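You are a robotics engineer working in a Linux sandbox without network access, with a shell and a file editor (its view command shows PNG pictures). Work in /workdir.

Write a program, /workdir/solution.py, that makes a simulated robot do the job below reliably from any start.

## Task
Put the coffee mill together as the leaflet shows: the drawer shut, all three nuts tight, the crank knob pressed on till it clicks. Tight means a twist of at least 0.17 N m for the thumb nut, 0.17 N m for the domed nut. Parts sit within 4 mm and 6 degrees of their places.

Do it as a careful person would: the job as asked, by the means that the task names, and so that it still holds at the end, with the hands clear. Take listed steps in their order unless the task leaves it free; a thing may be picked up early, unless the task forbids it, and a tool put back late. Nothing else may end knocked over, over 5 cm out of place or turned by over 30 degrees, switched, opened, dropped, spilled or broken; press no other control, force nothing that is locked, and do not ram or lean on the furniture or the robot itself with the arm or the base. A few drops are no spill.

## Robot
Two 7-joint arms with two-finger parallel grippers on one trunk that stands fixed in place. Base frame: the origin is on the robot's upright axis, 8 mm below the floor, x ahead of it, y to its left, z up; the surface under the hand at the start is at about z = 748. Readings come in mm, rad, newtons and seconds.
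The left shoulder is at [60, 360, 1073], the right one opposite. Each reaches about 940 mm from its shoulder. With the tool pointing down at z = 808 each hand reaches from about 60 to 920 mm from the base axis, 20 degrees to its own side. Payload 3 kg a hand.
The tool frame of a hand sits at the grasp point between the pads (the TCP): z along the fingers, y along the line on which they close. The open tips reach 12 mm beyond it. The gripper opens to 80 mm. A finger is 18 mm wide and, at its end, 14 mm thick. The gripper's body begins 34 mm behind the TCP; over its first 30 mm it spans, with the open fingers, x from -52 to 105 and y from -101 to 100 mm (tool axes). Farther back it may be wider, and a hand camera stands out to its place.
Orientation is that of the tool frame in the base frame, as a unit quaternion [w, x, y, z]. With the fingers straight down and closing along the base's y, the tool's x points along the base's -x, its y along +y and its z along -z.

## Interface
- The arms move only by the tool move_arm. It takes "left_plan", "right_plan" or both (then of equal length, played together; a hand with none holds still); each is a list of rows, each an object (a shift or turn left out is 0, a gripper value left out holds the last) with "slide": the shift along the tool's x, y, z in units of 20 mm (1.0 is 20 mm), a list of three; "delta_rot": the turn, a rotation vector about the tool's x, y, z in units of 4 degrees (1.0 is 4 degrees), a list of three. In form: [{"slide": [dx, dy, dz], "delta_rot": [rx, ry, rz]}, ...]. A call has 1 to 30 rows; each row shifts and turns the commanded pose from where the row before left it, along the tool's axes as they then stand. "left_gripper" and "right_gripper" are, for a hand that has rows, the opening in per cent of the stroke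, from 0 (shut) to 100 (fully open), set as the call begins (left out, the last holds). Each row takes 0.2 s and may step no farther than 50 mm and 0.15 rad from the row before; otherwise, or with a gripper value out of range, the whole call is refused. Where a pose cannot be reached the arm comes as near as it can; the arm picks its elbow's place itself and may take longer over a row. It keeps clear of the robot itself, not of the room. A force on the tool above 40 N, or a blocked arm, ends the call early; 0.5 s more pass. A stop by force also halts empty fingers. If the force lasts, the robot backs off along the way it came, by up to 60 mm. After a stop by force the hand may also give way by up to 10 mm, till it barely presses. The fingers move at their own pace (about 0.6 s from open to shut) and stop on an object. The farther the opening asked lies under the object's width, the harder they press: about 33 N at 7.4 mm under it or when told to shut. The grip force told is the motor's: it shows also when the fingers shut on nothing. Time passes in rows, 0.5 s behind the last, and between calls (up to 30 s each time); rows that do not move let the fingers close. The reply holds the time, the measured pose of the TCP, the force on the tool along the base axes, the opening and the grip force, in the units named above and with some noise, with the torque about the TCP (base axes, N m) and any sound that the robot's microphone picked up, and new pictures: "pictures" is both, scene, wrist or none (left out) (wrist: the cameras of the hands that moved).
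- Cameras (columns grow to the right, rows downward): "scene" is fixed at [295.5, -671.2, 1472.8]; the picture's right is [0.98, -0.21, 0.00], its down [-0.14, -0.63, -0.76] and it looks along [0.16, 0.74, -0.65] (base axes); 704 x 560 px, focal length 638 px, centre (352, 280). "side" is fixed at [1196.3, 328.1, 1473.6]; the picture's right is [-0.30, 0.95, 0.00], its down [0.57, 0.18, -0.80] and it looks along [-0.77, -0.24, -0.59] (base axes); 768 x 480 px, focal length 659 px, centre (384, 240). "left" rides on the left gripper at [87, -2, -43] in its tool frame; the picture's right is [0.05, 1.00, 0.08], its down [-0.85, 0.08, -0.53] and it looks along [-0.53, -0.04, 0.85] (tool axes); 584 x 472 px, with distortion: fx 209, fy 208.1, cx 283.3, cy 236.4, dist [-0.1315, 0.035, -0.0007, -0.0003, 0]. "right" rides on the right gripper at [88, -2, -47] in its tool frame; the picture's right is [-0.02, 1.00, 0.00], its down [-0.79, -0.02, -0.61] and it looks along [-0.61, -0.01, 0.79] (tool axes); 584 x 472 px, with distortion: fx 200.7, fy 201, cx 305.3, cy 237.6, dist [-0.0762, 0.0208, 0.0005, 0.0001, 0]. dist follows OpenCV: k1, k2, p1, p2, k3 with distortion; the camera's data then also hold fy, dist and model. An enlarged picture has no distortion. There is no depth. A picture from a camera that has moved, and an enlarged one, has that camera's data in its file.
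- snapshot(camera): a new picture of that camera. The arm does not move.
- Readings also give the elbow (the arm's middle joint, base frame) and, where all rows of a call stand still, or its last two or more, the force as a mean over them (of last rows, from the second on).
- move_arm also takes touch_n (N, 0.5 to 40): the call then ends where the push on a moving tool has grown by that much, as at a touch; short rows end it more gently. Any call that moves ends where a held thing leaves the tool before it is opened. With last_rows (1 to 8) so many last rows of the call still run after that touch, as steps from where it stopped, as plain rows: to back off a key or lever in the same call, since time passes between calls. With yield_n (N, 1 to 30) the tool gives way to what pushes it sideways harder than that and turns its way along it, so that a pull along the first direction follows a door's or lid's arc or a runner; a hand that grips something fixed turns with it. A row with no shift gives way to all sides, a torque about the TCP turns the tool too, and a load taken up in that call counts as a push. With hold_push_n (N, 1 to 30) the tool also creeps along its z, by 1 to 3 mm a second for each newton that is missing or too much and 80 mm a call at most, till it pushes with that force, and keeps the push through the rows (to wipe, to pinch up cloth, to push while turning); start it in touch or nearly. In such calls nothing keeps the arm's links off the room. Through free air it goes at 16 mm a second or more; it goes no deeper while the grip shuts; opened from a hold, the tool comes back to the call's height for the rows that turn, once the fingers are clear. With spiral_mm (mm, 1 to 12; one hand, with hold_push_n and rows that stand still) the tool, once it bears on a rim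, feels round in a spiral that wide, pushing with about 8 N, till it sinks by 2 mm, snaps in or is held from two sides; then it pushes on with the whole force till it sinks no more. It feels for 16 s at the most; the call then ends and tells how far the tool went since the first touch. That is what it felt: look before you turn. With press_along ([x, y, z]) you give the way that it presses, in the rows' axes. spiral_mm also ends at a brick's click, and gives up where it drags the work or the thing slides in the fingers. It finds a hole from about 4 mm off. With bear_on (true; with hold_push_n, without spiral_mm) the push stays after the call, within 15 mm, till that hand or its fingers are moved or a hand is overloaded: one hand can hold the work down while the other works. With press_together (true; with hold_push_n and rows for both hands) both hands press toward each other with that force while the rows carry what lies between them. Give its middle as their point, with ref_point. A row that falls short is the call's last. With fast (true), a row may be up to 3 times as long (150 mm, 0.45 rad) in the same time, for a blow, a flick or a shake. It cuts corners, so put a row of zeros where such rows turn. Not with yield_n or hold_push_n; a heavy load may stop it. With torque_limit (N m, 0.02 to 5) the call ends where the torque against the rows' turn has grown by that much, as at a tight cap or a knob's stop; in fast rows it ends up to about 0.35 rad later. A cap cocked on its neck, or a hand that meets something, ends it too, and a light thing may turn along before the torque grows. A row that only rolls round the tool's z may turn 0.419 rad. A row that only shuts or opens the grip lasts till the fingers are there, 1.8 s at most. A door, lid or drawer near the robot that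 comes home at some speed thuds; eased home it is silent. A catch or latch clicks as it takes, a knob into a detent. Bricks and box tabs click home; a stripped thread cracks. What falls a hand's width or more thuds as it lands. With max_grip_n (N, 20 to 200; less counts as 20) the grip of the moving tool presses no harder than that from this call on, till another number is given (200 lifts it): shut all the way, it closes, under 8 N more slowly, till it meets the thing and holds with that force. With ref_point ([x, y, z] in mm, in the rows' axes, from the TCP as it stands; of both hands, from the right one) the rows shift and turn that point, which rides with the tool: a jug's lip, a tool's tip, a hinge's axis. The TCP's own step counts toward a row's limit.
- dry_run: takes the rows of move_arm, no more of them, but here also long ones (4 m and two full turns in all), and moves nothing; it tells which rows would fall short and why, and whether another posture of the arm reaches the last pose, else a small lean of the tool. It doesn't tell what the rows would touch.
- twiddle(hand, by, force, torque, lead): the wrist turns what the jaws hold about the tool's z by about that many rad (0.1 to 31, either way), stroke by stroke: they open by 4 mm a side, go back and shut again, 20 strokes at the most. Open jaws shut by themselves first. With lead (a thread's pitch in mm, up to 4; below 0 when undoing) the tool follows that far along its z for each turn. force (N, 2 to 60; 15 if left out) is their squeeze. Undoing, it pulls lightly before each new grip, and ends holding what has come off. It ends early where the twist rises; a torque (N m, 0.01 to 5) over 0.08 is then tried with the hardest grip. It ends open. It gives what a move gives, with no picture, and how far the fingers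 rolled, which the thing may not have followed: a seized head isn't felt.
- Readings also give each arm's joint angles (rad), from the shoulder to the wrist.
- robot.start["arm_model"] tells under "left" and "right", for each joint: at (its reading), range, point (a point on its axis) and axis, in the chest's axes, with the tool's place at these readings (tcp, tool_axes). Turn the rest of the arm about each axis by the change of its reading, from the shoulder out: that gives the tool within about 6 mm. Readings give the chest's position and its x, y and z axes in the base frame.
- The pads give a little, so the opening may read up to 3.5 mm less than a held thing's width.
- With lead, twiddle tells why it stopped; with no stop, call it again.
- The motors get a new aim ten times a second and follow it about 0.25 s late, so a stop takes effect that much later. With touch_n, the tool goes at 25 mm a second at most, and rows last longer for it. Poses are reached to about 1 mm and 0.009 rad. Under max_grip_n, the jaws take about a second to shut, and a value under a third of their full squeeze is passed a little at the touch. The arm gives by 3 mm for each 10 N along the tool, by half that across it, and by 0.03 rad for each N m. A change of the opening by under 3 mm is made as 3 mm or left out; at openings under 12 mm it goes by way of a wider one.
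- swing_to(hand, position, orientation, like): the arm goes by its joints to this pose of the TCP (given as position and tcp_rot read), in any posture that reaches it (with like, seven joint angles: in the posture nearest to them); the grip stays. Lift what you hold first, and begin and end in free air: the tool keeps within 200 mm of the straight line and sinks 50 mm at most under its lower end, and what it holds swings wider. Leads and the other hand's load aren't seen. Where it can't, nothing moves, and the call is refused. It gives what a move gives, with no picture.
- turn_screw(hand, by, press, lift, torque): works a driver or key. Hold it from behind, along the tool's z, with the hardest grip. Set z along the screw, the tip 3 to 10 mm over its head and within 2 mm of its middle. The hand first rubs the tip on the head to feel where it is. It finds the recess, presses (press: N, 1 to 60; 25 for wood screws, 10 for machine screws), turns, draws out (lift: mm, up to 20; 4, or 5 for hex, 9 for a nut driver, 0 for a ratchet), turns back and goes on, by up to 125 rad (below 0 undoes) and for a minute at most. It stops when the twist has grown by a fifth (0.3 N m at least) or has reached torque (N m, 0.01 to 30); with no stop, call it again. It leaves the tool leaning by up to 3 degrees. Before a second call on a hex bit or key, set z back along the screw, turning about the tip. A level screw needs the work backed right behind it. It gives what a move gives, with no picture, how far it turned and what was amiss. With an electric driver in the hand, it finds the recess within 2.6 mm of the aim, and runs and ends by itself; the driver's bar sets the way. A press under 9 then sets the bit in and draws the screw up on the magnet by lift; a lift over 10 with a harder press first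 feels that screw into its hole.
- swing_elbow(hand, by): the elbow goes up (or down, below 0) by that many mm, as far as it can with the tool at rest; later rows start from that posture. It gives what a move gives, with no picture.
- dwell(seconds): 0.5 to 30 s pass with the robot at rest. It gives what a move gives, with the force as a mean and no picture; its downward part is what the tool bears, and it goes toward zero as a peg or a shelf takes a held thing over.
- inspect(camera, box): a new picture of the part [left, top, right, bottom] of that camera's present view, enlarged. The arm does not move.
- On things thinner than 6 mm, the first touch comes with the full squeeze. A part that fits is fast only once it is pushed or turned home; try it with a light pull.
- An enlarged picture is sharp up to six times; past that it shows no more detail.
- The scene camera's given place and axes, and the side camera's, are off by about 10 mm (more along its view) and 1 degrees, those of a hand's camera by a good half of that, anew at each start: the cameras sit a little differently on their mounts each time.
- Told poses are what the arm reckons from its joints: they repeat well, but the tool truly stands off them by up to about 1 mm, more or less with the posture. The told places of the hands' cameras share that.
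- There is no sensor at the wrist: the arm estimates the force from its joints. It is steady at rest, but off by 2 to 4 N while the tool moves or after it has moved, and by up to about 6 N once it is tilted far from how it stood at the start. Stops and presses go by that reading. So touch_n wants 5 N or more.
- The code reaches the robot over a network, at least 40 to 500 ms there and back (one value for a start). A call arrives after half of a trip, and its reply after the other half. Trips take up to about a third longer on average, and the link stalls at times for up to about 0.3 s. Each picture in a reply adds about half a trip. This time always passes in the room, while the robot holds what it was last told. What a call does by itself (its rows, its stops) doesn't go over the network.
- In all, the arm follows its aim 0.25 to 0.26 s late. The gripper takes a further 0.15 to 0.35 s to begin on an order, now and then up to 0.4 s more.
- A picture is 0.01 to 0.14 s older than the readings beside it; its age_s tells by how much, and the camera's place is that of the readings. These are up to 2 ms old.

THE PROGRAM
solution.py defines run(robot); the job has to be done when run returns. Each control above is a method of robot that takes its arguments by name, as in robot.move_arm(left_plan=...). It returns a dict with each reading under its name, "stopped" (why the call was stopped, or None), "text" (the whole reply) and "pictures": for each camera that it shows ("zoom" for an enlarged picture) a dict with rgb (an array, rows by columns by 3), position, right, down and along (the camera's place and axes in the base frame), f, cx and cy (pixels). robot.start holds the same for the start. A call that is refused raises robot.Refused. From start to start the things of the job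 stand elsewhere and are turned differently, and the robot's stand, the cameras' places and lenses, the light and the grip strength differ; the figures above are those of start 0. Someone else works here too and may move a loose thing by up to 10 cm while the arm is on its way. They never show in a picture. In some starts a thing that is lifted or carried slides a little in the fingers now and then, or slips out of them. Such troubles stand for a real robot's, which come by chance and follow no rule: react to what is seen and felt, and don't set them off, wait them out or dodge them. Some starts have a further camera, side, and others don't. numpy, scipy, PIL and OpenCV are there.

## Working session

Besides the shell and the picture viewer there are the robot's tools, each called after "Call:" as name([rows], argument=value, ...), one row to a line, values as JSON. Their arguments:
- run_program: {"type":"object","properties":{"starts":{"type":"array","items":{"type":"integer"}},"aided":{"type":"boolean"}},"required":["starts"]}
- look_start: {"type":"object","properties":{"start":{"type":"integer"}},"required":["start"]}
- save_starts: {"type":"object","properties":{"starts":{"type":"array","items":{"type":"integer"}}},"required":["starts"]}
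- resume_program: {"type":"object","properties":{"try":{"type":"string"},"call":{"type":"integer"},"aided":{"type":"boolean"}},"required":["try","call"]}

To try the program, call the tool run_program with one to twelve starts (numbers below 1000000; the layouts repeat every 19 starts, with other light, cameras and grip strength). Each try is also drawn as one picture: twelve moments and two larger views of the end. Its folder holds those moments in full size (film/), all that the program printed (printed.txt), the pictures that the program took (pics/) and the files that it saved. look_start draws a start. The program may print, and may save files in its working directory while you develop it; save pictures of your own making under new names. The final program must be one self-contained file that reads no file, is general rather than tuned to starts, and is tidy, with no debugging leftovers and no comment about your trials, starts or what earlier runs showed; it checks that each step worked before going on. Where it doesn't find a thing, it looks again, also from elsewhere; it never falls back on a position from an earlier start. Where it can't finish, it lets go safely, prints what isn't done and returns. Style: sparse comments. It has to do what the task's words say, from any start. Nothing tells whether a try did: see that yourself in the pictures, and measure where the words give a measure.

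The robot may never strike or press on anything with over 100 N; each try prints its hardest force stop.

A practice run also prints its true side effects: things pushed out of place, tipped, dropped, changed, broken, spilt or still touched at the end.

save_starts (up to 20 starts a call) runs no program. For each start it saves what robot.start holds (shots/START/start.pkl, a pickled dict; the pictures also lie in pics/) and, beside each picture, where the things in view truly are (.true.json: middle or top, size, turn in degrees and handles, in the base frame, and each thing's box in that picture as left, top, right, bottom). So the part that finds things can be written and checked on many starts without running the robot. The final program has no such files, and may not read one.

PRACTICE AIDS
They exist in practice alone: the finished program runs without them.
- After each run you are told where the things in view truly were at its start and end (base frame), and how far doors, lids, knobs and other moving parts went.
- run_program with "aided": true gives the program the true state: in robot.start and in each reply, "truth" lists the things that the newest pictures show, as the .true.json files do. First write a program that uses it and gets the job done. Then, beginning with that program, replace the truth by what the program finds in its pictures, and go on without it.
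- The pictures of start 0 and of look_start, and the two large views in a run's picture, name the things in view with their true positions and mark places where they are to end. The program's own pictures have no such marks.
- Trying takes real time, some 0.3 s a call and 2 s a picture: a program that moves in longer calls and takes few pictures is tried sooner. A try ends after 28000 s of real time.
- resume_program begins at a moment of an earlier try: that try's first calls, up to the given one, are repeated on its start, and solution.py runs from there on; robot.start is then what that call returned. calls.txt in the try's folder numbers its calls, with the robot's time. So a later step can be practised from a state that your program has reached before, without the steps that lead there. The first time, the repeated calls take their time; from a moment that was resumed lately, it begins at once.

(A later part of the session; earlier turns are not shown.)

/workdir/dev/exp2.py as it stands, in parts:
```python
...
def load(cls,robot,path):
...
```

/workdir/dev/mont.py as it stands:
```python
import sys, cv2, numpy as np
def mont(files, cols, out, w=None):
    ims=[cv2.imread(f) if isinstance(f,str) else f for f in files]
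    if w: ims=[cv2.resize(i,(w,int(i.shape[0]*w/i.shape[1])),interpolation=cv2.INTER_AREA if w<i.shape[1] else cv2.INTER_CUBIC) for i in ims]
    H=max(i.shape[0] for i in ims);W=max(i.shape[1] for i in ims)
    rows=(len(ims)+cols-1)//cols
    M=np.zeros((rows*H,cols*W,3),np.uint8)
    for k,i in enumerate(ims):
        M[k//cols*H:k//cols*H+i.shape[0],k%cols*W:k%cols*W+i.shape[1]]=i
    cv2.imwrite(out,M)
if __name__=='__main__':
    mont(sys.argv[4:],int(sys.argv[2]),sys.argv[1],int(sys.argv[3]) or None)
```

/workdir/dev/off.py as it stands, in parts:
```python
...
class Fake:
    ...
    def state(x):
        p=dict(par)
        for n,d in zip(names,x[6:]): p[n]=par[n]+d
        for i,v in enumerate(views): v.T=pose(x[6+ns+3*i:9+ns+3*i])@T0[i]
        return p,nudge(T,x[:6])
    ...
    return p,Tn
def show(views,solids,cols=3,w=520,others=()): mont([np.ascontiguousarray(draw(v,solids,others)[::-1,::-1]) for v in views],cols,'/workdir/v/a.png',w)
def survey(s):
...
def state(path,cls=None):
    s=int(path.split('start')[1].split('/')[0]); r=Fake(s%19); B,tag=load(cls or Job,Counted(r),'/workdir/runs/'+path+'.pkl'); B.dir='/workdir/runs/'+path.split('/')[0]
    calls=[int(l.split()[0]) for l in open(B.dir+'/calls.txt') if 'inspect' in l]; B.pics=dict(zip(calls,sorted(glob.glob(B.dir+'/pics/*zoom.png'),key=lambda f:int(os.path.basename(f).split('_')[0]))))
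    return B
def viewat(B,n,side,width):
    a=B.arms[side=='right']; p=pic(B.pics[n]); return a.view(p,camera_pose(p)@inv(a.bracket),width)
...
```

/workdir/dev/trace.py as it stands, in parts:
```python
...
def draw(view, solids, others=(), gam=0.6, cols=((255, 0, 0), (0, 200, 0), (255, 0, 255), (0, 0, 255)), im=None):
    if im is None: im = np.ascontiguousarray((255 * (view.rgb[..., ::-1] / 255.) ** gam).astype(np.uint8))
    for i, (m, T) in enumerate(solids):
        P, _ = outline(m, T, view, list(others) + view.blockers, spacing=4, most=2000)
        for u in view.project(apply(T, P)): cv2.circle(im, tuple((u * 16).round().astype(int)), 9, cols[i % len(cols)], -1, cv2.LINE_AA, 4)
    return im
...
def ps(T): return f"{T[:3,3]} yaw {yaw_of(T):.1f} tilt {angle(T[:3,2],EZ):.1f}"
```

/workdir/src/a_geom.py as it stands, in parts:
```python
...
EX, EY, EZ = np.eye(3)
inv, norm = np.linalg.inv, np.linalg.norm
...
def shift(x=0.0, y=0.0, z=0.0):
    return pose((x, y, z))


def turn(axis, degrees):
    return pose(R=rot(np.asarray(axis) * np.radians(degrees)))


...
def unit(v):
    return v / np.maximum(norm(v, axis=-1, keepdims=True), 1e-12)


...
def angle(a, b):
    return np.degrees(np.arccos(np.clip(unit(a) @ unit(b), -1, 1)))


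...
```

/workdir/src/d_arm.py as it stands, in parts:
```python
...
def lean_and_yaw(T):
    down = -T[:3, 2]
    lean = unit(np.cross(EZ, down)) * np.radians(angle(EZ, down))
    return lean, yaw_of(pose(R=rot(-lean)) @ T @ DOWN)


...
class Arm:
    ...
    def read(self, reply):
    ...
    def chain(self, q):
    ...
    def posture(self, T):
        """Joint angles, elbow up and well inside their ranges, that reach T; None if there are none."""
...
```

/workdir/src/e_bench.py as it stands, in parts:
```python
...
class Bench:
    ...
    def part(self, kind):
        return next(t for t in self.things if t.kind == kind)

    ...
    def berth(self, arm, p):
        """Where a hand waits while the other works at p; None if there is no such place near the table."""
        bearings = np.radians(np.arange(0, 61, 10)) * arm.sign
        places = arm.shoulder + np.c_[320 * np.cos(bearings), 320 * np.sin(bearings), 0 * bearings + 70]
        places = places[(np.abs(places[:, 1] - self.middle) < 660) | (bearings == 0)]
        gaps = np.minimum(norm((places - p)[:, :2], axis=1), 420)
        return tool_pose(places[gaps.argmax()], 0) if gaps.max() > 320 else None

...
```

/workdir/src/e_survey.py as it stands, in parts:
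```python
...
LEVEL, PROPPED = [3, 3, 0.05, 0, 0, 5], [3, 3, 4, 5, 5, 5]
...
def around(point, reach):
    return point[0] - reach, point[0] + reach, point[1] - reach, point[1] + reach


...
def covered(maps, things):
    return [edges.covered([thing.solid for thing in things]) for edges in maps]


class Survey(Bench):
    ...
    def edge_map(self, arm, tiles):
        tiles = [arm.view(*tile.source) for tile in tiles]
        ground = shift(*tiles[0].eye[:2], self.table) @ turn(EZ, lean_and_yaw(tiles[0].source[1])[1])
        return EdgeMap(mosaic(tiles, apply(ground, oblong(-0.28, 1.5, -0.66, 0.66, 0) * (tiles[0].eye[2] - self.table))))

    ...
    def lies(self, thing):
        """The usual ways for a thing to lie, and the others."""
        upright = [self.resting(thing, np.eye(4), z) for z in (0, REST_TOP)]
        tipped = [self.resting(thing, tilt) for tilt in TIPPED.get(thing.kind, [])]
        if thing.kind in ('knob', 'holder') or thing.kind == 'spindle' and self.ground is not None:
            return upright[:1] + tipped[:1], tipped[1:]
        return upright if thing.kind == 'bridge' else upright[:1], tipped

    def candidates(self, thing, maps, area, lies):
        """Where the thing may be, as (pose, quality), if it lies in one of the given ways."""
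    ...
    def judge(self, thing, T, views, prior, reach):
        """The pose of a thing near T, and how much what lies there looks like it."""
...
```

```bash
cd /workdir && cat src/e_survey.py
```

```text
# ---------------------------------------------------------------- finding things

MILL_FIT, GOOD_FIT, SURE_FIT = 0.34, 0.42, 0.5
LEVEL, PROPPED = [3, 3, 0.05, 0, 0, 5], [3, 3, 4, 5, 5, 5]
WORKSPACE = (240, 960, -560, 720)
LARGEST_FIRST = ['drawer', 'hopper', 'bridge', 'rest', 'crank', 'lid', 'lid', 'ring', 'holder', 'spindle', 'setting ring',
                 'knob', 'sleeve', 'domed nut', 'thumb nut', 'thumb nut']

# T: the pose at which the mesh meets this one view; pads: whether it is the mesh of the hand's own pads
Sighting = namedtuple('Sighting', 'arm view mesh T pads')


def around(point, reach):
    return point[0] - reach, point[0] + reach, point[1] - reach, point[1] + reach


def showing(maps, point):
    return [m.view for m in maps if m.view.inside(m.view.project(point))]


def covered(maps, things):
    return [edges.covered([thing.solid for thing in things]) for edges in maps]


class Survey(Bench):
    def scan(self, arm):
        """Six enlarged pictures that cover the table under and before the hand."""
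        eye = (arm.T @ arm.camera)[:3, 3]
        ground = shift(*eye[:2], self.table) @ turn(EZ, lean_and_yaw(arm.T)[1])
        return arm, [arm.look(apply(ground, oblong(*ahead, *aside, 0) * (eye[2] - self.table)))
                     for ahead in ((-0.22, 0.26), (0.2, 0.76), (0.7, 1.5)) for aside in ((-0.56, 0.03), (-0.03, 0.56))]

    def edge_map(self, arm, tiles):
        tiles = [arm.view(*tile.source) for tile in tiles]
        ground = shift(*tiles[0].eye[:2], self.table) @ turn(EZ, lean_and_yaw(tiles[0].source[1])[1])
        return EdgeMap(mosaic(tiles, apply(ground, oblong(-0.28, 1.5, -0.66, 0.66, 0) * (tiles[0].eye[2] - self.table))))

    def fit_case(self, T, edges, reach):
        """The case near T in one view, whatever its scale and the camera's errors make its height seem."""
        mesh, stances = case_mesh(), [pose((0, 0, self.table + z), T) @ turn(EZ, yaw) for z in range(-30, 41, 10) for yaw in (-3, 0, 3)]
        score, T = (search(mesh, stances, [edges], around(T[:3, 3], reach), 3, 1) or [(0.0, T)])[0]
        return (*fit(mesh, T, [edges.view], [5, 5, 10, 0.5, 0.5, 3], 4), score)

    def spot_case(self, maps):
        stances, best = [shift(z=self.table + z) @ turn(EZ, yaw) for z in (-12, 16) for yaw in np.arange(0, 180, 4.5)], (0.0, None)
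        for edges in maps:
            for _, T in search(case_mesh(), stances, [edges], WORKSPACE, 5, 3):
                T, quality, score = self.fit_case(T, edges, 45)
                print('   case?', round(score, 2), round(quality, 2), T[:3, 3])  #DEV
                if min(quality, score) > GOOD_FIT and quality + score > best[0]:
                    best = quality + score, shift(*T[:2, 3], self.table) @ turn(EZ, yaw_of(T))
        return best[1]

    def sight_case(self, arm, view):
        edges = EdgeMap(mosaic([view], apply(self.case.T, oblong(-200, 200, -200, 200, 0)), 450))
        mesh, T = case_mesh(), self.fit_case(self.case.T, edges, 90)[0]
        return Sighting(arm, view, mesh, fit(mesh, T, [view], [3, 3, 5, 0.5, 0.5, 1], 2)[0], False)

    def sight_pads(self, arm, view):
        mesh, (_, tool) = pads_mesh(view.source[2]), view.blockers.pop()
        fits = [fit(mesh, tool @ shift(z=z), [view], [1, 1, 2, 0, 0, 0.5], 2, axes=tool) for z in range(-15, 16, 3)]
        return Sighting(arm, view, mesh, best_fit(fits)[0], True)

    def calibrate(self, sightings):
        """Finds the mill's scale, the case's pose and what each arm's told poses are off by, so that all sightings agree."""
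        matches = [Match(s.mesh, s.T, s.view, s.view.blockers, 3.0) for s in sightings]
        eyes = [camera_pose(s.view.source[0]) for s in sightings]
        prior = np.r_[30, 30, 30, 5, 3, [4, 4, 9, 0.8, 0.8, 0.8, 0.5, 0.5, 0.6, 0.5, 0.5] * 2]

        def state(x):
            errors = {arm: (pose(d[6:9]), shift(*d[9:]), nudge(np.eye(4), d)) for arm, d in zip(self.arms, x[5:].reshape(2, -1))}
            return nudge(self.case.T, np.r_[x[:3], 0, 0, x[3]]), 1 + x[4] / 100, errors

        def place(x):
            case, scale, errors = state(x)
            out = []
            for s, match, eye in zip(sightings, matches, eyes):
                drift, offset, mount = errors[s.arm]
                points = apply(drift @ s.view.source[1] @ offset, match.points) if s.pads else apply(case, match.points * scale)
                out.append(match.across(s.view.project(points, drift @ eye @ mount)))
            return out

        x = settle(matches, place, np.zeros(len(prior)), prior, [200, 60, 15, 4, 2, 1.3, 1.0])
        quality = [match.pull(at, 1.2)[1].mean() for match, at in zip(matches, place(x))]
        print('calib', x[4], x[5:16], x[16:], np.array(quality))  #DEV
        if sorted(quality)[1] < GOOD_FIT:
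            raise Trouble('the views of the case do not agree')
        self.case.T, scale, errors = state(x)
        self.table = self.case.T[2, 3]
        self.set_scale(scale)
        for arm in self.arms:
            arm.drift, arm.offset, arm.mount = errors[arm]

    def measure_up(self):
        """Looks at the case and at the pads with both hands and calibrates by them; gives a scan from over the case."""
        sightings, scans = [], []
        for arm in sorted(self.arms, key=lambda arm: -norm(arm.shoulder - self.case.middle)):
            way = (self.case.middle - arm.shoulder)[:2]
            places = [[*(arm.shoulder[:2] + unit(way) * r), 0] for r in np.arange(np.clip(norm(way), 400, 680), 330, -20)]
            x, y, _ = next((p for p in places if self.berth(self.other(arm), p) is not None), places[-1])
            for yaw, height in ((-75, 285), (0, 285), (75, 285), (0, 410)):
                self.travel(arm, tool_pose((x, y, self.table + height), arm.bearing((x, y)) + yaw), 80)
                view = arm.look(apply(self.case.T, lathe((110, 0), (105, 95), (70, 170)).V))
                sightings.append(self.sight_case(arm, view))
            scans.append(self.scan(arm))
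        self.calibrate(sightings)
        for arm in self.arms:
            for opening, y0, y1 in ((80, 36, 54), (80, -54, -36), (24, -25, 25)):
                arm.fingers(opening)
                sightings.append(self.sight_pads(arm, arm.look(apply(arm.T, block(-11, 11, y0, y1, -13, 20).V))))
        self.calibrate(sightings)
        return scans

    def vantage(self, points, places, but=None):
        """Takes a free hand to one of the places, turned so that its camera sees the points; tells which."""
        cloud, solids, options = self.cloud(), self.solids(points.mean(0), but), []
        for arm in (arm for arm in self.arms if not arm.load):
            handy = (*(arm.shoulder[:2] + [430, 0]), self.table + 360)
            for k, p in enumerate([*places, *np.linspace(places[-1], handy, 4)[1:]]):
                for twist in range(-120, 121, 40):
                    T = arm.drawn_in(tool_pose(p, arm.easy_yaw(p) + twist), 50)
                    x, y, z = apply(inv(T @ arm.camera), points).T
                    seen = (np.abs(x) < z) & (y > -0.9 * z) & (y < 0.38 * z) & ~hidden(points, (T @ arm.camera)[:3, 3], solids)
                    remote = 0.5 * k ** 0.7 + 4 * (k >= len(places)) + norm(T[:3, 3] - p) / 100
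                    options.append((arm.strain(T) - 10 * seen.mean() + remote + arm.miss(T)[0] / 800, arm, T))
        for cost, arm, T in sorted(options, key=lambda option: option[0]):
            if cost < np.inf and self.room(arm, T, 80, cloud) > 22 and self.reaches(arm, T):
                self.travel(arm, T, 80)
                return arm
        raise Trouble('found no place to look from')

    def find_front(self):
        """Turns the case's model so that its front is the side with the bright plate."""
        x, z = np.mgrid[-38:39:2, 65:72:2].reshape(2, -1)
        places = [(aside, *place) for place in ((-130, 250), (-170, 320), (-90, 210)) for aside in (0, -100, 100)]
        for T in sorted((self.case.T, self.case.T @ turn(EZ, 180)), key=lambda T: -T[0, 1]):
            strip = apply(T, np.c_[x, 0 * x - CASE_FRONT - 0.3, z] * self.scale)
            view = self.vantage(strip + 3 * EZ, apply(T, places)).look(self.case.corners())
            pixels = view.project(strip)
            if (view.inside(pixels) & ~hidden(strip + EZ, view.eye, self.solids(strip[0]) + view.blockers)).mean() > 0.7:
                light = sample(view.rgb, pixels)[:, :2].mean(1) + 5
                ratio = np.percentile(light[np.abs(x) < 21], 65) / np.percentile(light[np.abs(x) > 27], 65)
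                print('front', round(ratio, 2), apply(inv(T), view.eye))  #DEV
                self.case.T = T if ratio > 1.3 else T @ turn(EZ, 180)
                return
        raise Trouble('neither the front nor the back of the case can be seen')

    def resting(self, thing, tilt, height=0.0):
        """The pose of a thing that lies on the table with that tilt, its middle over the base's origin."""
        x, y, _ = apply(tilt, thing.mesh.corners().mean(0))
        return shift(-x, -y, self.table + height - apply(tilt, thing.mesh.V)[:, 2].min()) @ tilt

    def lies(self, thing):
        """The usual ways for a thing to lie, and the others."""
        upright = [self.resting(thing, np.eye(4), z) for z in (0, REST_TOP)]
        tipped = [self.resting(thing, tilt) for tilt in TIPPED.get(thing.kind, [])]
        if thing.kind in ('knob', 'holder') or thing.kind == 'spindle' and self.ground is not None:
            return upright[:1] + tipped[:1], tipped[1:]
        return upright if thing.kind == 'bridge' else upright[:1], tipped

    def candidates(self, thing, maps, area, lies):
        """Where the thing may be, as (pose, quality), if it lies in one of the given ways."""
        mesh, stances, found = thing.mesh, [], []
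        step = np.clip(np.ptp(mesh.V, axis=0)[:2].min() / 12, 2, 4).round()
        for T in lies:
            n = TURNS.get(thing.kind, ROUND) if abs(T[2, 2]) > 0.999 else 1
            radius = norm(apply(T, mesh.V)[:, :2], axis=1).max()
            yaws = [0] if n == ROUND else np.arange(0, 360 / n, np.degrees(1.6 * step / radius))
            stances += [turn(EZ, yaw) @ T for yaw in yaws]
        for _, T in search(mesh, stances, maps, area, step, 8) if stances else []:
            views = showing(maps, apply(T, mesh.corners().mean(0)))
            found += [self.judge(thing, T, views, [3, 3, 0.3, 0, 0, 6], 4)] if views else []
        return sorted(found, key=lambda f: -f[1])

    def judge(self, thing, T, views, prior, reach):
        """The pose of a thing near T, and how much what lies there looks like it."""
        T, quality = self.refit(thing, views, prior, reach, T)
        points = apply(T, thing.mesh.cloud()[::3])
        others, colours = self.solids(points.mean(0), thing), [np.zeros((1, 3))]
        for view in views:
            pixels = view.project(points[~hidden(points, view.eye, others + view.blockers)])
            colours.append(sample(view.rgb, pixels[view.inside(pixels)]))
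        r, g, b = np.log(np.median(np.vstack(colours), axis=0) + 8.0)
        colour = np.array([r - g, g - b, (r + g + b) / 3])
        off_colour = norm(colour - np.clip(colour, *STUFF.get(thing.kind, WOOD)))
        overlap = [t.encloses(points).mean() - 0.4 * (t.kind != 'leaflet') for t in self.things
                   if t is not thing and t.size < 2.5 * thing.size or t.kind == 'leaflet']
        unseen = 1 - max(map(len, colours)) / len(points)
        sunk = self.table - points[:, 2].min()
        doubts = [min(0.4 * off_colour, 0.2), 0.5 * max(overlap, default=0), unseen - 0.55, 0.1 * (sunk - 1.2)]
        return T, quality - np.maximum(doubts, 0).sum()

    def recognise(self, thing, views, leeway=0.0):
        """Corrects a loose thing's pose by close views; tells whether it is there."""
        T, quality = self.judge(thing, thing.T, views, LEVEL, 5)
        reverse, inverse = (pose(thing.middle) @ turn(axis, 180) @ pose(-thing.middle) @ thing.T for axis in (EZ, EX))
        if thing.kind == 'thumb nut':
            T, quality = clearly_better(self.judge(thing, inverse, views, LEVEL, 5), (T, quality))
        if thing.kind == 'setting ring':
            hole = square_hole().scaled(self.scale)
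            yaw = max((0, -30, 30), key=lambda yaw: fit(hole, T @ turn(EZ, yaw), views, [0.3, 0.3, 0, 0, 0, 1], 0.6)[1])
            T, quality = self.judge(thing, T @ turn(EZ, yaw), views, LEVEL, 2)
        if quality < 0.6:
            starts = (reverse, LEVEL), (thing.T, PROPPED), (shift(z=4) @ thing.T, PROPPED)
            T, quality = clearly_better(best_fit(self.judge(thing, P, views, prior, 4) for P, prior in starts), (T, quality))
        rival = 0.0
        if thing.kind in LOOK_ALIKE and T[2, 2] > -0.9:
            own, rival = (fit(self.meshes[kind], T, views, LEVEL, 3)[1] for kind in (thing.kind, LOOK_ALIKE[thing.kind]))
            rival -= own
        print('  see', thing.kind, ps(T), round(quality, 2), round(rival, 2))  #DEV
        if quality + leeway + self.patience < (GOOD_FIT if thing.kind in STUFF else MILL_FIT) or rival > 0:
            return False
        thing.T = T
        return True

    def look_at(self, thing, poses):
        corners, wider = (np.vstack([apply(T, thing.mesh.corners(margin)) for T in poses]) for margin in (0, 15))
        x, y, z = corners.mean(0)
        return self.vantage(corners, [(x, y, z + h) for h in (130, 220, 310)], thing).look(wider)

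    def look_closer(self, thing, starts):
        """Looks from near at where the thing seems to be, trying every way that it may lie there."""
        views, level = [self.look_at(thing, [thing.T])], shift(z=thing.cloud()[:, 2].min() - self.table)
        found = [self.judge(thing, T, views, LEVEL, 5) for T in starts]
        if best_fit(found)[1] < 0.6:
            maps = [EdgeMap(mosaic(views, thing.corners(25)))]
            for lie in sum(self.lies(thing), []):
                found += [self.judge(thing, T, views, LEVEL, 3)
                          for T, _ in self.candidates(thing, maps, around(thing.middle, 80), [level @ lie])[:2]]
        found.sort(key=lambda f: -f[1])
        thing.T = clearly_better(best_fit(self.judge(thing, T, views, PROPPED, 4) for T, _ in found[:4]), found[0])[0]
        return self.recognise(thing, views)

    def single_out(self, thing, found):
        """Takes the best of the candidates if it is plainly the thing; else looks at them more closely."""
        def apart(A, B):
            return min(norm(apply(A @ S - B, thing.mesh.corners()), axis=1).max() for S in thing.turns()) > 16

        found = sorted(found, key=lambda f: -f[1])
        found = [f for k, f in enumerate(found) if f[1] > 0.27 and all(apart(f[0], T) for T, _ in found[:k])]
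        print(' find', thing.kind, [(f[0][:2, 3].round().tolist(), round(float(f[1]), 2)) for f in found[:3]])  #DEV
        if not found or thing.kind not in self.grips and found[0][1] < 0.3:
            return False
        before, (thing.T, quality) = thing.T, found[0]
        wanted = LARGEST_FIRST.count(thing.kind) - sum(t.kind == thing.kind for t in self.things)
        sure = quality > SURE_FIT and sum(q > quality - 0.05 for _, q in found) <= wanted and thing.kind != 'domed nut'
        if sure or thing.kind not in self.grips:
            return True
        places = np.array([apply(T, thing.mesh.corners().mean(0)) for T, _ in found])
        alike = norm(places - places[:, None], axis=2) < 20
        for k in [k for k in range(len(found)) if not alike[k, :k].any()][:6]:
            thing.T = found[k][0]
            if self.look_closer(thing, [found[j][0] for j in np.flatnonzero(alike[k])]):
                return True
        thing.T = before
        return False

    def find_leaflet(self, maps):
        stances = [shift(z=self.table) @ turn(EZ, yaw) for yaw in np.arange(-125, -55, 2.5)]
        views, found = [m.view for m in maps], []
        for width in range(380, 470, 11):
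            bars, solid = leaflet_meshes(width)
            rim = bars[0] + bars[1] + bars[2]
            for _, T in search(rim, stances, maps, (620, 940, -360, 600), 5, 2):
                T = fit(rim, T, views, [5, 5, 1, 0, 0, 2], 6, [self.case.solid])[0]
                quality = np.mean([fit(bar, T, views, [3, 1, 0, 0, 0, 0], 3, [self.case.solid], T)[1] for bar in bars])
                found.append((quality, Thing('leaflet', solid, T)))
        quality, leaflet = max(found, key=lambda f: f[0], default=(0, None))
        print('leaflet', round(quality, 2), leaflet and leaflet.middle)  #DEV
        self.things += [leaflet] if quality > 0.25 else []

    def find_parts(self, maps):
        self.find_leaflet(covered(maps, self.things))
        missing = []
        for kind in LARGEST_FIRST:
            thing = Thing(kind, self.meshes[kind], np.eye(4))
            found = self.candidates(thing, covered(maps, self.things), WORKSPACE, self.lies(thing)[0])
            (self.things if self.single_out(thing, found) else missing).append(thing)
        for thing in missing:
            if thing.kind in self.grips:
                self.find_anywhere(thing)
                self.things.append(thing)

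    def sweep(self, x, height):
        """Scans from three places across the table."""
        scans = []
        for y in self.middle + np.array([-350, 0, 350]):
            arm = min(self.arms, key=lambda arm: abs(arm.shoulder[1] - y))
            self.travel(arm, tool_pose((x, y, self.table + height), 0), None if arm.load else 80)
            scans.append(self.scan(arm))
        return scans

    def find_anywhere(self, thing):
        for x, height in ((420, 390), (620, 390)):
            if self.find_in(thing, self.sweep(x, height), WORKSPACE):
                return
        self.patience = min(self.patience + 0.03, 0.09)
        raise Trouble(f'the {thing.kind} is nowhere to be seen')

    def check_others(self, thing, maps):
        """Follows up the loose parts that a falling or shifted thing has knocked aside."""
        for other in (t for t in self.loose() if t not in (thing, *(arm.load for arm in self.arms)) and t.size > thing.size / 4):
            views = showing(maps, other.middle)
            if views and self.judge(other, other.T, views, LEVEL, 2)[1] < GOOD_FIT:
                rest = covered(maps, [t for t in self.things if t not in (thing, other)])
                found = self.candidates(other, rest, around(other.middle, 80), sum(self.lies(other), []))
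                print('  other', other.kind, [(ps(T), round(q, 2)) for T, q in found[:1]])  #DEV
                other.T = found[0][0] if found and found[0][1] > SURE_FIT else other.T

    def find_in(self, thing, scans, area):
        """Seeks the thing on the bare table, then before, in and on the other things."""
        maps, lies = [self.edge_map(*scan) for scan in scans], sum(self.lies(thing), [])
        self.check_others(thing, maps)
        others = [t for t in self.things if t is not thing]
        bare = covered(maps, others)
        if self.single_out(thing, [f for lie in lies for f in self.candidates(thing, bare, area, [lie])]):
            return True
        maps = covered(maps, [t for t in others if t.size < 1.2 * thing.size or t.kind == 'leaflet'])
        found = self.candidates(thing, maps, area, lies)
        for other in (t for t in others if t.kind in PERCHES and showing(maps, t.middle)):
            level = shift(z=other.T[2, 3] + PERCHES[other.kind] * self.scale - self.table)
            found += [(T, quality) for T, quality in self.candidates(thing, maps, around(other.middle, 80), level @ lies)
                      if box_gap(other.mesh.box(), other.T, apply(T, thing.mesh.V)) < 1]
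        return self.single_out(thing, [f for f in found if f[1] > GOOD_FIT])

    def find_again(self, thing):
        self.roomy, (x, y, _) = False, thing.middle
        arm = self.vantage(oblong(*around((x, y), 90), self.table + 20), [(x, y, self.table + 360)], thing)
        scan, area = self.scan(arm), around((x, y), 160)
        if thing is self.case:
            stances = [pose((0, 0, thing.T[2, 3]), thing.T) @ turn(EZ, yaw) for yaw in range(-88, 89, 4)]
            for _, T in search(self.mill_mesh(), stances, [self.edge_map(*scan)], area, 4, 1):
                self.shift_mill(T)
            self.sight_mill([arm.look(thing.corners(30))], 6)
            return
        T, quality = self.find_on_mill(thing)
        if quality > SURE_FIT or not self.find_in(thing, [scan], area):
            thing.T = T
            if quality + self.patience > GOOD_FIT:
                return
            self.find_anywhere(thing)
        thing.guesses = []

    def find_on_mill(self, thing):
        starts = [self.case.T @ T for T in thing.guesses]
        if not starts:
            return thing.T, 0.0
        thing.T = starts[len(starts) // 2]
        views = [self.look_at(thing, starts)]
        T, quality = best_fit(self.refit(thing, views, PROPPED, 4, T) for T in starts)
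        print('  on mill?', ps(inv(self.case.T) @ T), round(quality, 2))  #DEV
        return T, quality

    def sight_mill(self, views, reach=2.0, moves=(np.eye(4),), least=0.0):
        """Corrects the pose of the mill as a whole, if the views show it off by at least that much."""
        mesh, prior = self.mill_mesh(), [reach, reach, 0.5, 0, 0, reach / 2]
        start = pose((*self.case.T[:2, 3], self.table), self.case.T)
        T, quality = best_fit(fit(mesh, start @ move, views, prior, reach) for move in moves)
        if quality < SURE_FIT and reach > 2:
            moves = [shift(x, y) @ turn(EZ, yaw) for x, y, _ in circle(6, 0, 6) for yaw in (-3, 3)]
            T, quality = clearly_better(best_fit(fit(mesh, start @ move, views, prior, reach) for move in moves), (T, quality))
        print('  mill', ps(inv(self.case.T) @ T), round(quality, 2))  #DEV
        if quality + self.case.leeway < MILL_FIT:
            raise Trouble('the mill is not where it was', self.case)
        if not self.case.near(T, least):
            self.shift_mill(T)

    def survey(self):
        for arm in self.arms:
            arm.move(shift(z=max(self.table + 360 - arm.T[2, 3], 1)) @ arm.T, rest=0)
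        self.things, scans = [], []
        for x in (395, 560):
            scans += self.sweep(x, 408)
            T = self.spot_case([self.edge_map(*scan) for scan in scans[-3:]])
            if T is not None:
                break
        else:
            raise Trouble('the case is nowhere to be seen')
        self.case = Thing('case', self.meshes['case'], T)
        self.things, self.middle = [self.case], T[1, 3] - 50
        scans += self.measure_up()
        self.find_parts([self.edge_map(*scan) for scan in scans])
        self.find_front()
        self.ground = cv2.convexHull(np.float32(self.cloud()[:, :2]))
```

```bash
cd /workdir && cat > /tmp/a.py <<'E'
exec(open('dev/off.py').read())
for n in (75,81,107,112,117,137):
    S=pickle.load(open(f'runs/061_start143/state_{n}.pkl','rb'))
    print(n)
    for told,q,el,w in S['at']: print('  ',told[:3,3],lean_and_yaw(told),q,el,w)
print(np.array(S['model']['left']['range']))
print(np.array(S['model']['right']['range']))
print(S['model']['left'])
E
python3 /tmp/a.py; grep -n "elbow" runs/061_start143/log.txt | head; grep -c elbow runs/061_start14*/log.txt; grep -h "out of reach" runs/061_*/log.txt runs/046_*/log.txt | cut -c1-220 | grep -v "joint 3, 6" | head -50
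```

```text
75
   [481.8 321.  990. ] (array([-0.01, -0.  ,  0.  ]), np.float64(-50.15835799436609)) [ 0.64 -0.3  -0.56  2.58 -0.21  0.83 -0.63] [  64.1  410.9 1396. ] 80.1
   [ 380.4 -360.2 1143.5] (array([ 0., -0.,  0.]), np.float64(0.22918281247557193)) [ 0.1  -0.77 -0.08  2.57 -0.06  1.34  0.05] [-100.  -381.9 1357.1] 80.1
81
   [ 304.9  566.1 1143.1] (array([ 0., -0.,  0.]), np.float64(-1.0712516368879006e-19)) [-0.56 -0.78 -0.11  2.57 -0.08  1.34 -0.62] [ -82.  280. 1356.] 80.1
   [417.3 149.8 800.2] (array([ 0.08, -0.34,  0.  ]), np.float64(14.235596875377297)) [ 0.79  0.61  0.15  2.02 -0.93  0.37  1.51] [ 226.2 -174.9 1285.9] 17.7
107
   [450.8 128.1 890.9] (array([-0.54, -0.21,  0.  ]), np.float64(-115.20419872054028)) [-2.72 -0.29  2.86  2.46 -1.68 -0.57 -0.05] [ 222.9  311.9 1352.1] 16.8
   [ 380.2 -359.5 1143.7] (array([-0.,  0.,  0.]), np.float64(-0.34377364576003183)) [-0.3  -0.79  0.23  2.56  0.17  1.36 -0.16] [ -95.  -292.  1352.1] 80.1
112
   [436.3 132.4 956.9] (array([-0.52, -0.22,  0.  ]), np.float64(-115.10339710145495)) [-2.58 -0.11  2.75  2.42 -2.03 -0.58  0.36] [ 170.1  329.  1378.9] 16.8
   [ 380.2 -359.5 1143.7] (array([-0.,  0.,  0.]), np.float64(-0.34377364576003183)) [-0.3  -0.79  0.23  2.56  0.17  1.36 -0.16] [ -95.  -292.  1352.1] 80.1
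117
   [431.4 131.8 974.4] (array([-0.52, -0.23,  0.  ]), np.float64(-114.73740031838634)) [-2.54 -0.06  2.73  2.4  -2.14 -0.58  0.5 ] [ 156.   334.2 1384.1] 16.8
   [ 380.2 -359.5 1143.7] (array([-0.,  0.,  0.]), np.float64(-0.34377364576003183)) [-0.3  -0.79  0.23  2.56  0.17  1.36 -0.16] [ -95.  -292.  1352.1] 80.1
137
   [ 423.9  133.9 1046.5] (array([-0.52, -0.24,  0.  ]), np.float64(-114.60852658797126)) [-1.53  0.25  1.94  2.25 -2.86 -0.58  1.31] [ 139.1  407.1 1385.7] 16.8
   [ 380.2 -359.5 1143.7] (array([-0.,  0.,  0.]), np.float64(-0.34377364576003183)) [-0.3  -0.79  0.23  2.56  0.17  1.36 -0.16] [ -95.  -292.  1352.1] 80.1
[[-2.86  2.86]
 [-1.73  1.73]
 [-2.86  2.86]
 [ 0.1   3.04]
 [-2.86  2.86]
 [-0.58  3.12]
 [-3.65  2.08]]
[[-2.86  2.86]
 [-1.73  1.73]
 [-2.86  2.86]
 [ 0.1   3.04]
 [-2.86  2.86]
 [-0.58  3.12]
 [-3.65  2.08]]
{'at': [0.0192, -0.5407, -0.02653, 2.59914, -0.01728, 1.0828, 0.00209], 'range': [[-2.86234, 2.86234], [-1.72788, 1.72788], [-2.86234, 2.86234], [0.10472, 3.03687], [-2.86234, 2.86234], [-0.57596, 3.12414], [-3.64774, 2.07694]], 'point': [[60.0, 360.0, 0.0], [60.0, 360.0, 0.0], [-102.6, 363.1, 270.9], [-31.9, 363.9, 313.4], [346.0, 363.8, 206.3], [346.0, 363.8, 206.3], [434.0, 363.6, 99.3]], 'axis': [[0.0, 0.0, -1.0], [0.0192, 0.9998, 0.0], [0.5147, -0.0099, -0.8573], [-0.0036, 0.9999, -0.0136], [-0.8834, 0.0032, 0.4687], [0.0045, 1.0, 0.0016], [-0.0002, -0.0016, 1.0]], 'slides': [False, False, False, False, False, False, False], 'tcp': [434.0, 363.8, -0.7], 'tool_axes': [[-1.0, 0.0025, -0.0002], [0.0025, 1.0, 0.0016], [0.0002, 0.0016, -1.0]]}
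37:  elbow left -168 -30 [-0.56 -0.78 -0.11  2.57 -0.08  1.34 -0.62] (np.float64(0.793980636685259), np.float64(0.25623408857393887))
runs/061_start140/log.txt:4
runs/061_start141/log.txt:6
runs/061_start142/log.txt:10
runs/061_start143/log.txt:1
runs/061_start144/log.txt:4
runs/061_start145/log.txt:8
runs/061_start146/log.txt:5
runs/061_start147/log.txt:7
runs/061_start148/log.txt:6
runs/061_start149/log.txt:7
   > 196.8 left left hand out of reach, approached as far as the arm can: row 1
   > 411.2 left left hand out of reach, approached as far as the arm can: row 1
   > 451.8 left left hand out of reach, approached as far as the arm can: row 1
   > 817.3 right right hand out of reach, approached as far as the arm can: row 1
   > 893.9 left left hand out of reach, approached as far as the arm can: row 1
   > 1116.3 left left hand out of reach, approached as far as the arm can: row 1
   > 1171.2 right right hand out of reach, approached as far as the arm can: row 1
   > 1185.7 right right hand out of reach, approached as far as the arm can: row 1
   > 1463.4 left left hand out of reach, approached as far as the arm can: row 1
   > 1156.0 right right hand out of reach, approached as far as the arm can: row 1
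   > 1320.0 right right hand out of reach, approached as far as the arm can: row 1
   > 1601.7 left left hand out of reach, approached as far as the arm can: row 1
   > 120.2 left left hand out of reach, approached as far as the arm can: row 1
   > 212.3 left left hand out of reach, approached as far as the arm can: row 1
   > 766.2 right right hand out of reach, approached as far as the arm can: row 1
   > 1279.6 right right hand out of reach, approached as far as the arm can: row 1
   > 217.8 left left hand out of reach, approached as far as the arm can: row 1
   > 269.1 right right hand out of reach, approached as far as the arm can: row 1
   > 429.2 right right hand out of reach, approached as far as the arm can: row 1
   > 716.3 right right hand out of reach, approached as far as the arm can: row 1
   > 800.0 right right hand out of reach, approached as far as the arm can: row 1
   > 1468.6 right right hand out of reach, approached as far as the arm can: row 1
   > 43.2 left left hand out of reach, approached as far as the arm can: row 1
   > 196.0 left left hand out of reach, approached as far as the arm can: row 1
   > 280.2 left left hand out of reach, approached as far as the arm can: row 1
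   > 720.2 right right hand out of reach, approached as far as the arm can: row 1
   > 876.0 right right hand out of reach, approached as far as the arm can: row 1
   > 996.6 right right hand out of reach, approached as far as the arm can: row 1
   > 1145.8 right right hand out of reach, approached as far as the arm can: row 1
   > 1197.0 left left hand out of reach, approached as far as the arm can: row 1
   > 1253.2 left left hand out of reach, approached as far as the arm can: row 1
   > 1496.3 right right hand out of reach, approached as far as the arm can: row 1
   > 151.8 left left hand out of reach, approached as far as the arm can: row 1
the left arm stopped: out of reach; trying again
   > 247.0 left left hand out of reach, approached as far as the arm can: row 2 (row 2: joint 6 at its end (1 is at the shoulder); short by 5.0 mm and 0.0 rad)
   > 249.0 left left hand out of reach, approached as far as the arm can: row 4 (row 4: joint 5, 6 at its end (1 is at the shoulder); short by 5.0 mm and 0.0 rad)
   > 250.9 left left hand out of reach, approached as far as the arm can: row 1 (row 1: joint 5, 6 at its end (1 is at the shoulder); short by 12.0 mm and 0.0 rad)
   > 252.9 left left hand out of reach, approached as far as the arm can: row 1 (row 1: joint 5, 6 at its end (1 is at the shoulder); short by 12.0 mm and 0.0 rad)
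   > 254.8 left left hand out of reach, approached as far as the arm can: row 1 (row 1: joint 5, 6 at its end (1 is at the shoulder); short by 12.0 mm and 0.0 rad)
   > 256.8 left left hand out of reach, approached as far as the arm can: row 1 (row 1: joint 5, 6 at its end (1 is at the shoulder); short by 14.0 mm and 0.0 rad)
   > 258.7 left left hand out of reach, approached as far as the arm can: row 1 (row 1: joint 5, 6 at its end (1 is at the shoulder); short by 14.0 mm and 0.0 rad)
   > 122.8 left left hand out of reach, approached as far as the arm can: row 1
   > 312.5 right right hand out of reach, approached as far as the arm can: row 1
   > 496.1 left left hand out of reach, approached as far as the arm can: row 1
   > 1318.2 right right hand out of reach, approached as far as the arm can: row 1
   > 28.1 left left hand out of reach, approached as far as the arm can: row 1
   > 538.9 right right hand out of reach, approached as far as the arm can: row 1
   > 974.5 left left hand out of reach, approached as far as the arm can: row 1
   > 1012.5 right right hand out of reach, approached as far as the arm can: row 1
   > 1071.8 left left hand out of reach, approached as far as the arm can: row 1
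```

View /workdir/runs/061_start143/film.png

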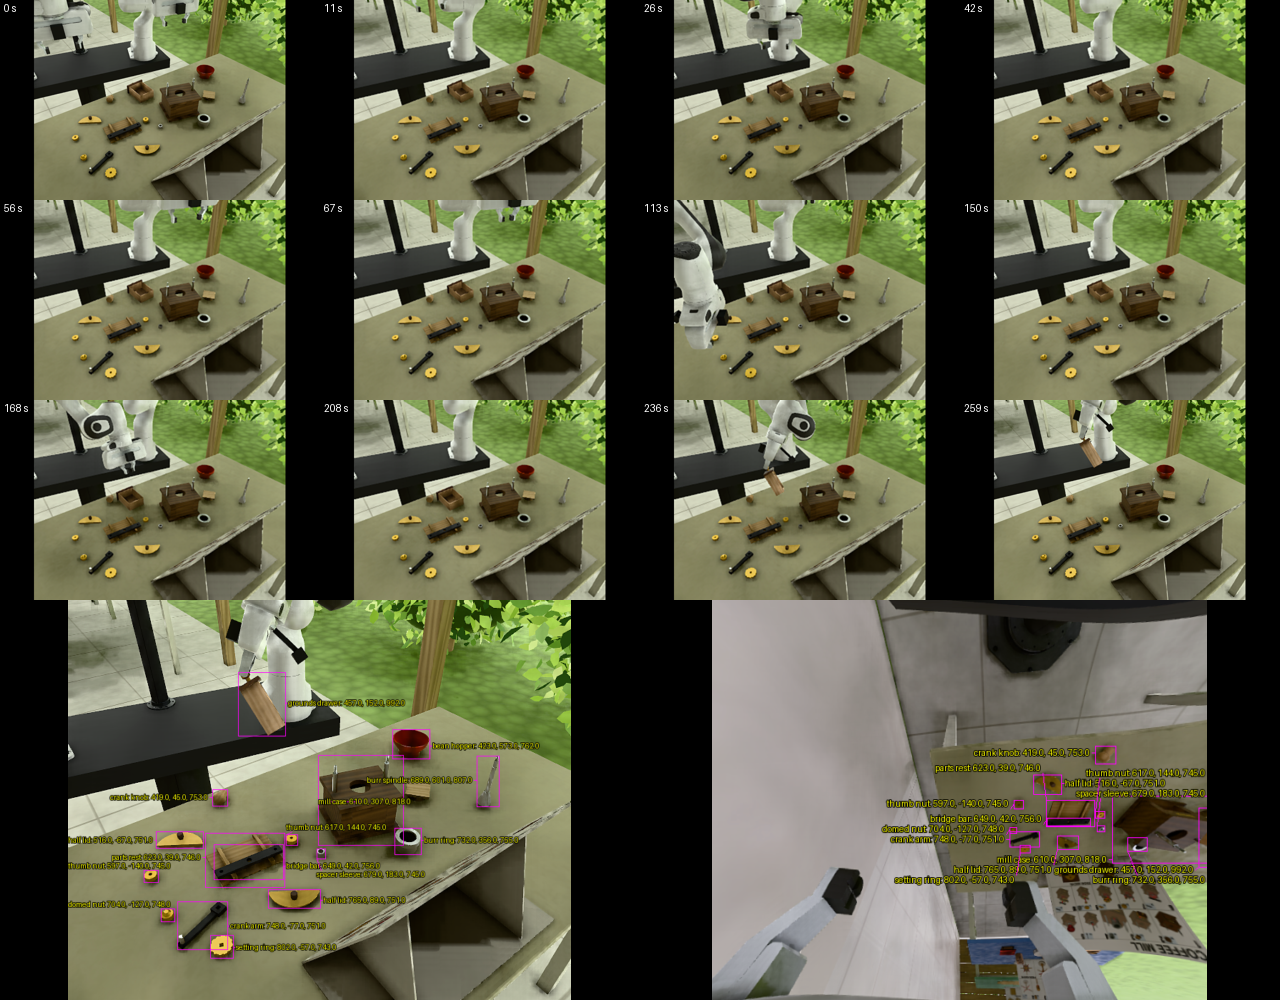

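```bash
cd /workdir && cat > /tmp/a.py <<'E'
exec(open('dev/off.py').read())
for n in (107,112,137):
    B=state(f'061_start143/state_{n}'); S=pickle.load(open(f'runs/061_start143/state_{n}.pkl','rb'))
    a=B.arms[0]; told,q,el,w=S['at'][0]
    print(n,'posture here',a.posture(told))
    T=B.berth(a,B.arms[1].shoulder); g=a.posture(T)
    for t in np.linspace(0,1,6):
        P=a.chain(q+(g-q)*t)[0]; print('   ',P[:3,3],round(angle(-P[:3,2],EZ)), round(norm(np.cross(P[:3,3]-told[:3,3],unit(T[:3,3]-told[:3,3])))))
B=state('061_start143/state_107'); a=B.arms[0]; d=a.load
for tl in (-90,90):
  T=shift(480,158.34,837.64)@turn(EZ,180)@turn(EX,tl)@inv(a.hold)
  print(T[:3,3],lean_and_yaw(T),[a.posture(shift(z=z)@T) for z in (0,32,110)])
print(d.T[:3,3]); T=d.T@inv(a.hold); print(T[:3,3],lean_and_yaw(T),[a.posture(shift(z=z)@T) for z in (0,32,110)])
B=state('061_start143/state_81'); d=B.part('drawer'); a=B.arms[1]
views=[viewat(B,n,'right',80) for n in range(88,94)]
maps=[B.edge_map(a,views)]; bare=covered(maps,[t for t in B.things if t is not d])
out=[]
for lie in sum(B.lies(d),[]):
    f=B.candidates(d,bare,around(d.middle,160),[lie]); print([(ps(T),round(q,2)) for T,q in f[:2]]); out.append(f[0][0])
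v=viewat(B,95,'right',80)
for T in out: print(ps(B.judge(d,T,[v],LEVEL,5)[0]),B.judge(d,T,[v],LEVEL,5)[1])
mont([np.ascontiguousarray(draw(w,[(d.mesh,B.judge(d,T,[w],LEVEL,5)[0])])[::-1,::-1]) for w in (v,viewat(B,98,'left',32)) for T in (out[0],out[3])],2,'/workdir/v/a.png',560)
E
python3 /tmp/a.py
```

```text
107 posture here [ 0.54  0.03  0.03  2.62  1.53  0.32 -2.88]
    [450.77 127.92 891.17] 33 0
    [528.36 229.25 844.84] 25 134
    [578.19 339.75 924.72] 45 207
    [ 555.74  398.72 1067.52] 55 184
    [ 471.2   407.61 1146.29] 38 102
    [ 380.2   360.12 1142.72] 0 0
112 posture here [ 0.57 -0.22  0.    2.74  1.17  0.34 -2.5 ]
    [436.5  132.94 956.52] 33 1
    [528.78 196.15 904.13] 30 124
    [584.73 306.94 948.04] 45 207
    [ 564.61  388.53 1068.86] 55 192
    [ 476.59  411.15 1143.81] 39 107
    [ 380.2   360.12 1142.72] 0 0
137 posture here [ 0.53 -0.5   0.    2.78  0.73  0.48 -2.06]
    [ 423.8   133.32 1046.46] 33 0
    [ 504.5   105.97 1007.41] 41 76
    [ 592.22  186.74 1033.55] 52 176
    [ 591.52  315.9  1115.67] 59 199
    [ 494.37  397.1  1156.38] 41 119
    [ 380.2   360.12 1142.72] 0 0
[480.02 138.87 868.19] (array([-0.87,  0.  ,  0.  ]), np.float64(-90.14162784359053)) [array([ 0.25,  0.2 ,  0.04,  2.49,  1.45,  0.82, -2.54]), array([ 0.25,  0.11,  0.03,  2.51,  1.39,  0.84, -2.45]), array([ 0.25, -0.09,  0.02,  2.54,  1.24,  0.9 , -2.23])]
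[480.02 177.81 807.09] (array([ 2.27,  0.01, -0.  ]), np.float64(-89.88525422251968)) [array([ 0.84,  1.36, -0.04,  1.4 , -1.08,  2.48, -0.47]), array([ 0.84,  1.26, -0.04,  1.5 , -1.08,  2.48, -0.47]), array([ 0.83,  1.04, -0.04,  1.69, -1.12,  2.49, -0.51])]
[421.58 118.73 783.4 ]
[390.76 111.8  765.66] (array([ 0.14, -0.63,  0.  ]), np.float64(-167.412986399423)) [array([ 0.8 ,  0.37, -0.08,  2.55, -1.91,  0.51, -0.34]), array([ 0.77,  0.26, -0.06,  2.6 , -1.83,  0.51, -0.45]), array([ 0.72, -0.01, -0.03,  2.71, -1.54,  0.5 , -0.8 ])]
[('[421.34 118.91 739.04] yaw -77.4 tilt 0.0', np.float64(0.65)), ('[517.5  140.35 738.87] yaw 102.5 tilt 0.0', np.float64(0.56))]
[('[510.73 101.02 783.02] yaw -10.8 tilt 90.0', np.float64(0.34)), ('[507.06 123.14 783.06] yaw -59.6 tilt 90.0', np.float64(0.28))]
[('[438.47  84.73 783.05] yaw 99.6 tilt 90.0', np.float64(0.34)), ('[501.58 143.18 783.02] yaw -144.8 tilt 90.0', np.float64(0.33))]
[('[509.42 138.06 783.55] yaw -77.8 tilt 176.8', np.float64(0.5)), ('[429.39 120.4  783.57] yaw 102.7 tilt 176.8', np.float64(0.49))]
[('[466.43  95.65 837.57] yaw 12.6 tilt 90.0', np.float64(0.44)), ('[425.5  112.2  837.71] yaw 100.4 tilt 90.0', np.float64(0.4))]
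[421.23 118.9  739.03] yaw -77.3 tilt 0.0 0.5530871104821956
[514.66  97.67 783.02] yaw 102.1 tilt 90.0 0.2558606430025158
[437.17  82.14 783.05] yaw 98.8 tilt 90.0 0.3101030869546311
[508.25 137.58 783.53] yaw -77.9 tilt 176.8 0.35353506735121015
[464.95  95.85 837.58] yaw 5.5 tilt 90.0 0.16875907750637253
```

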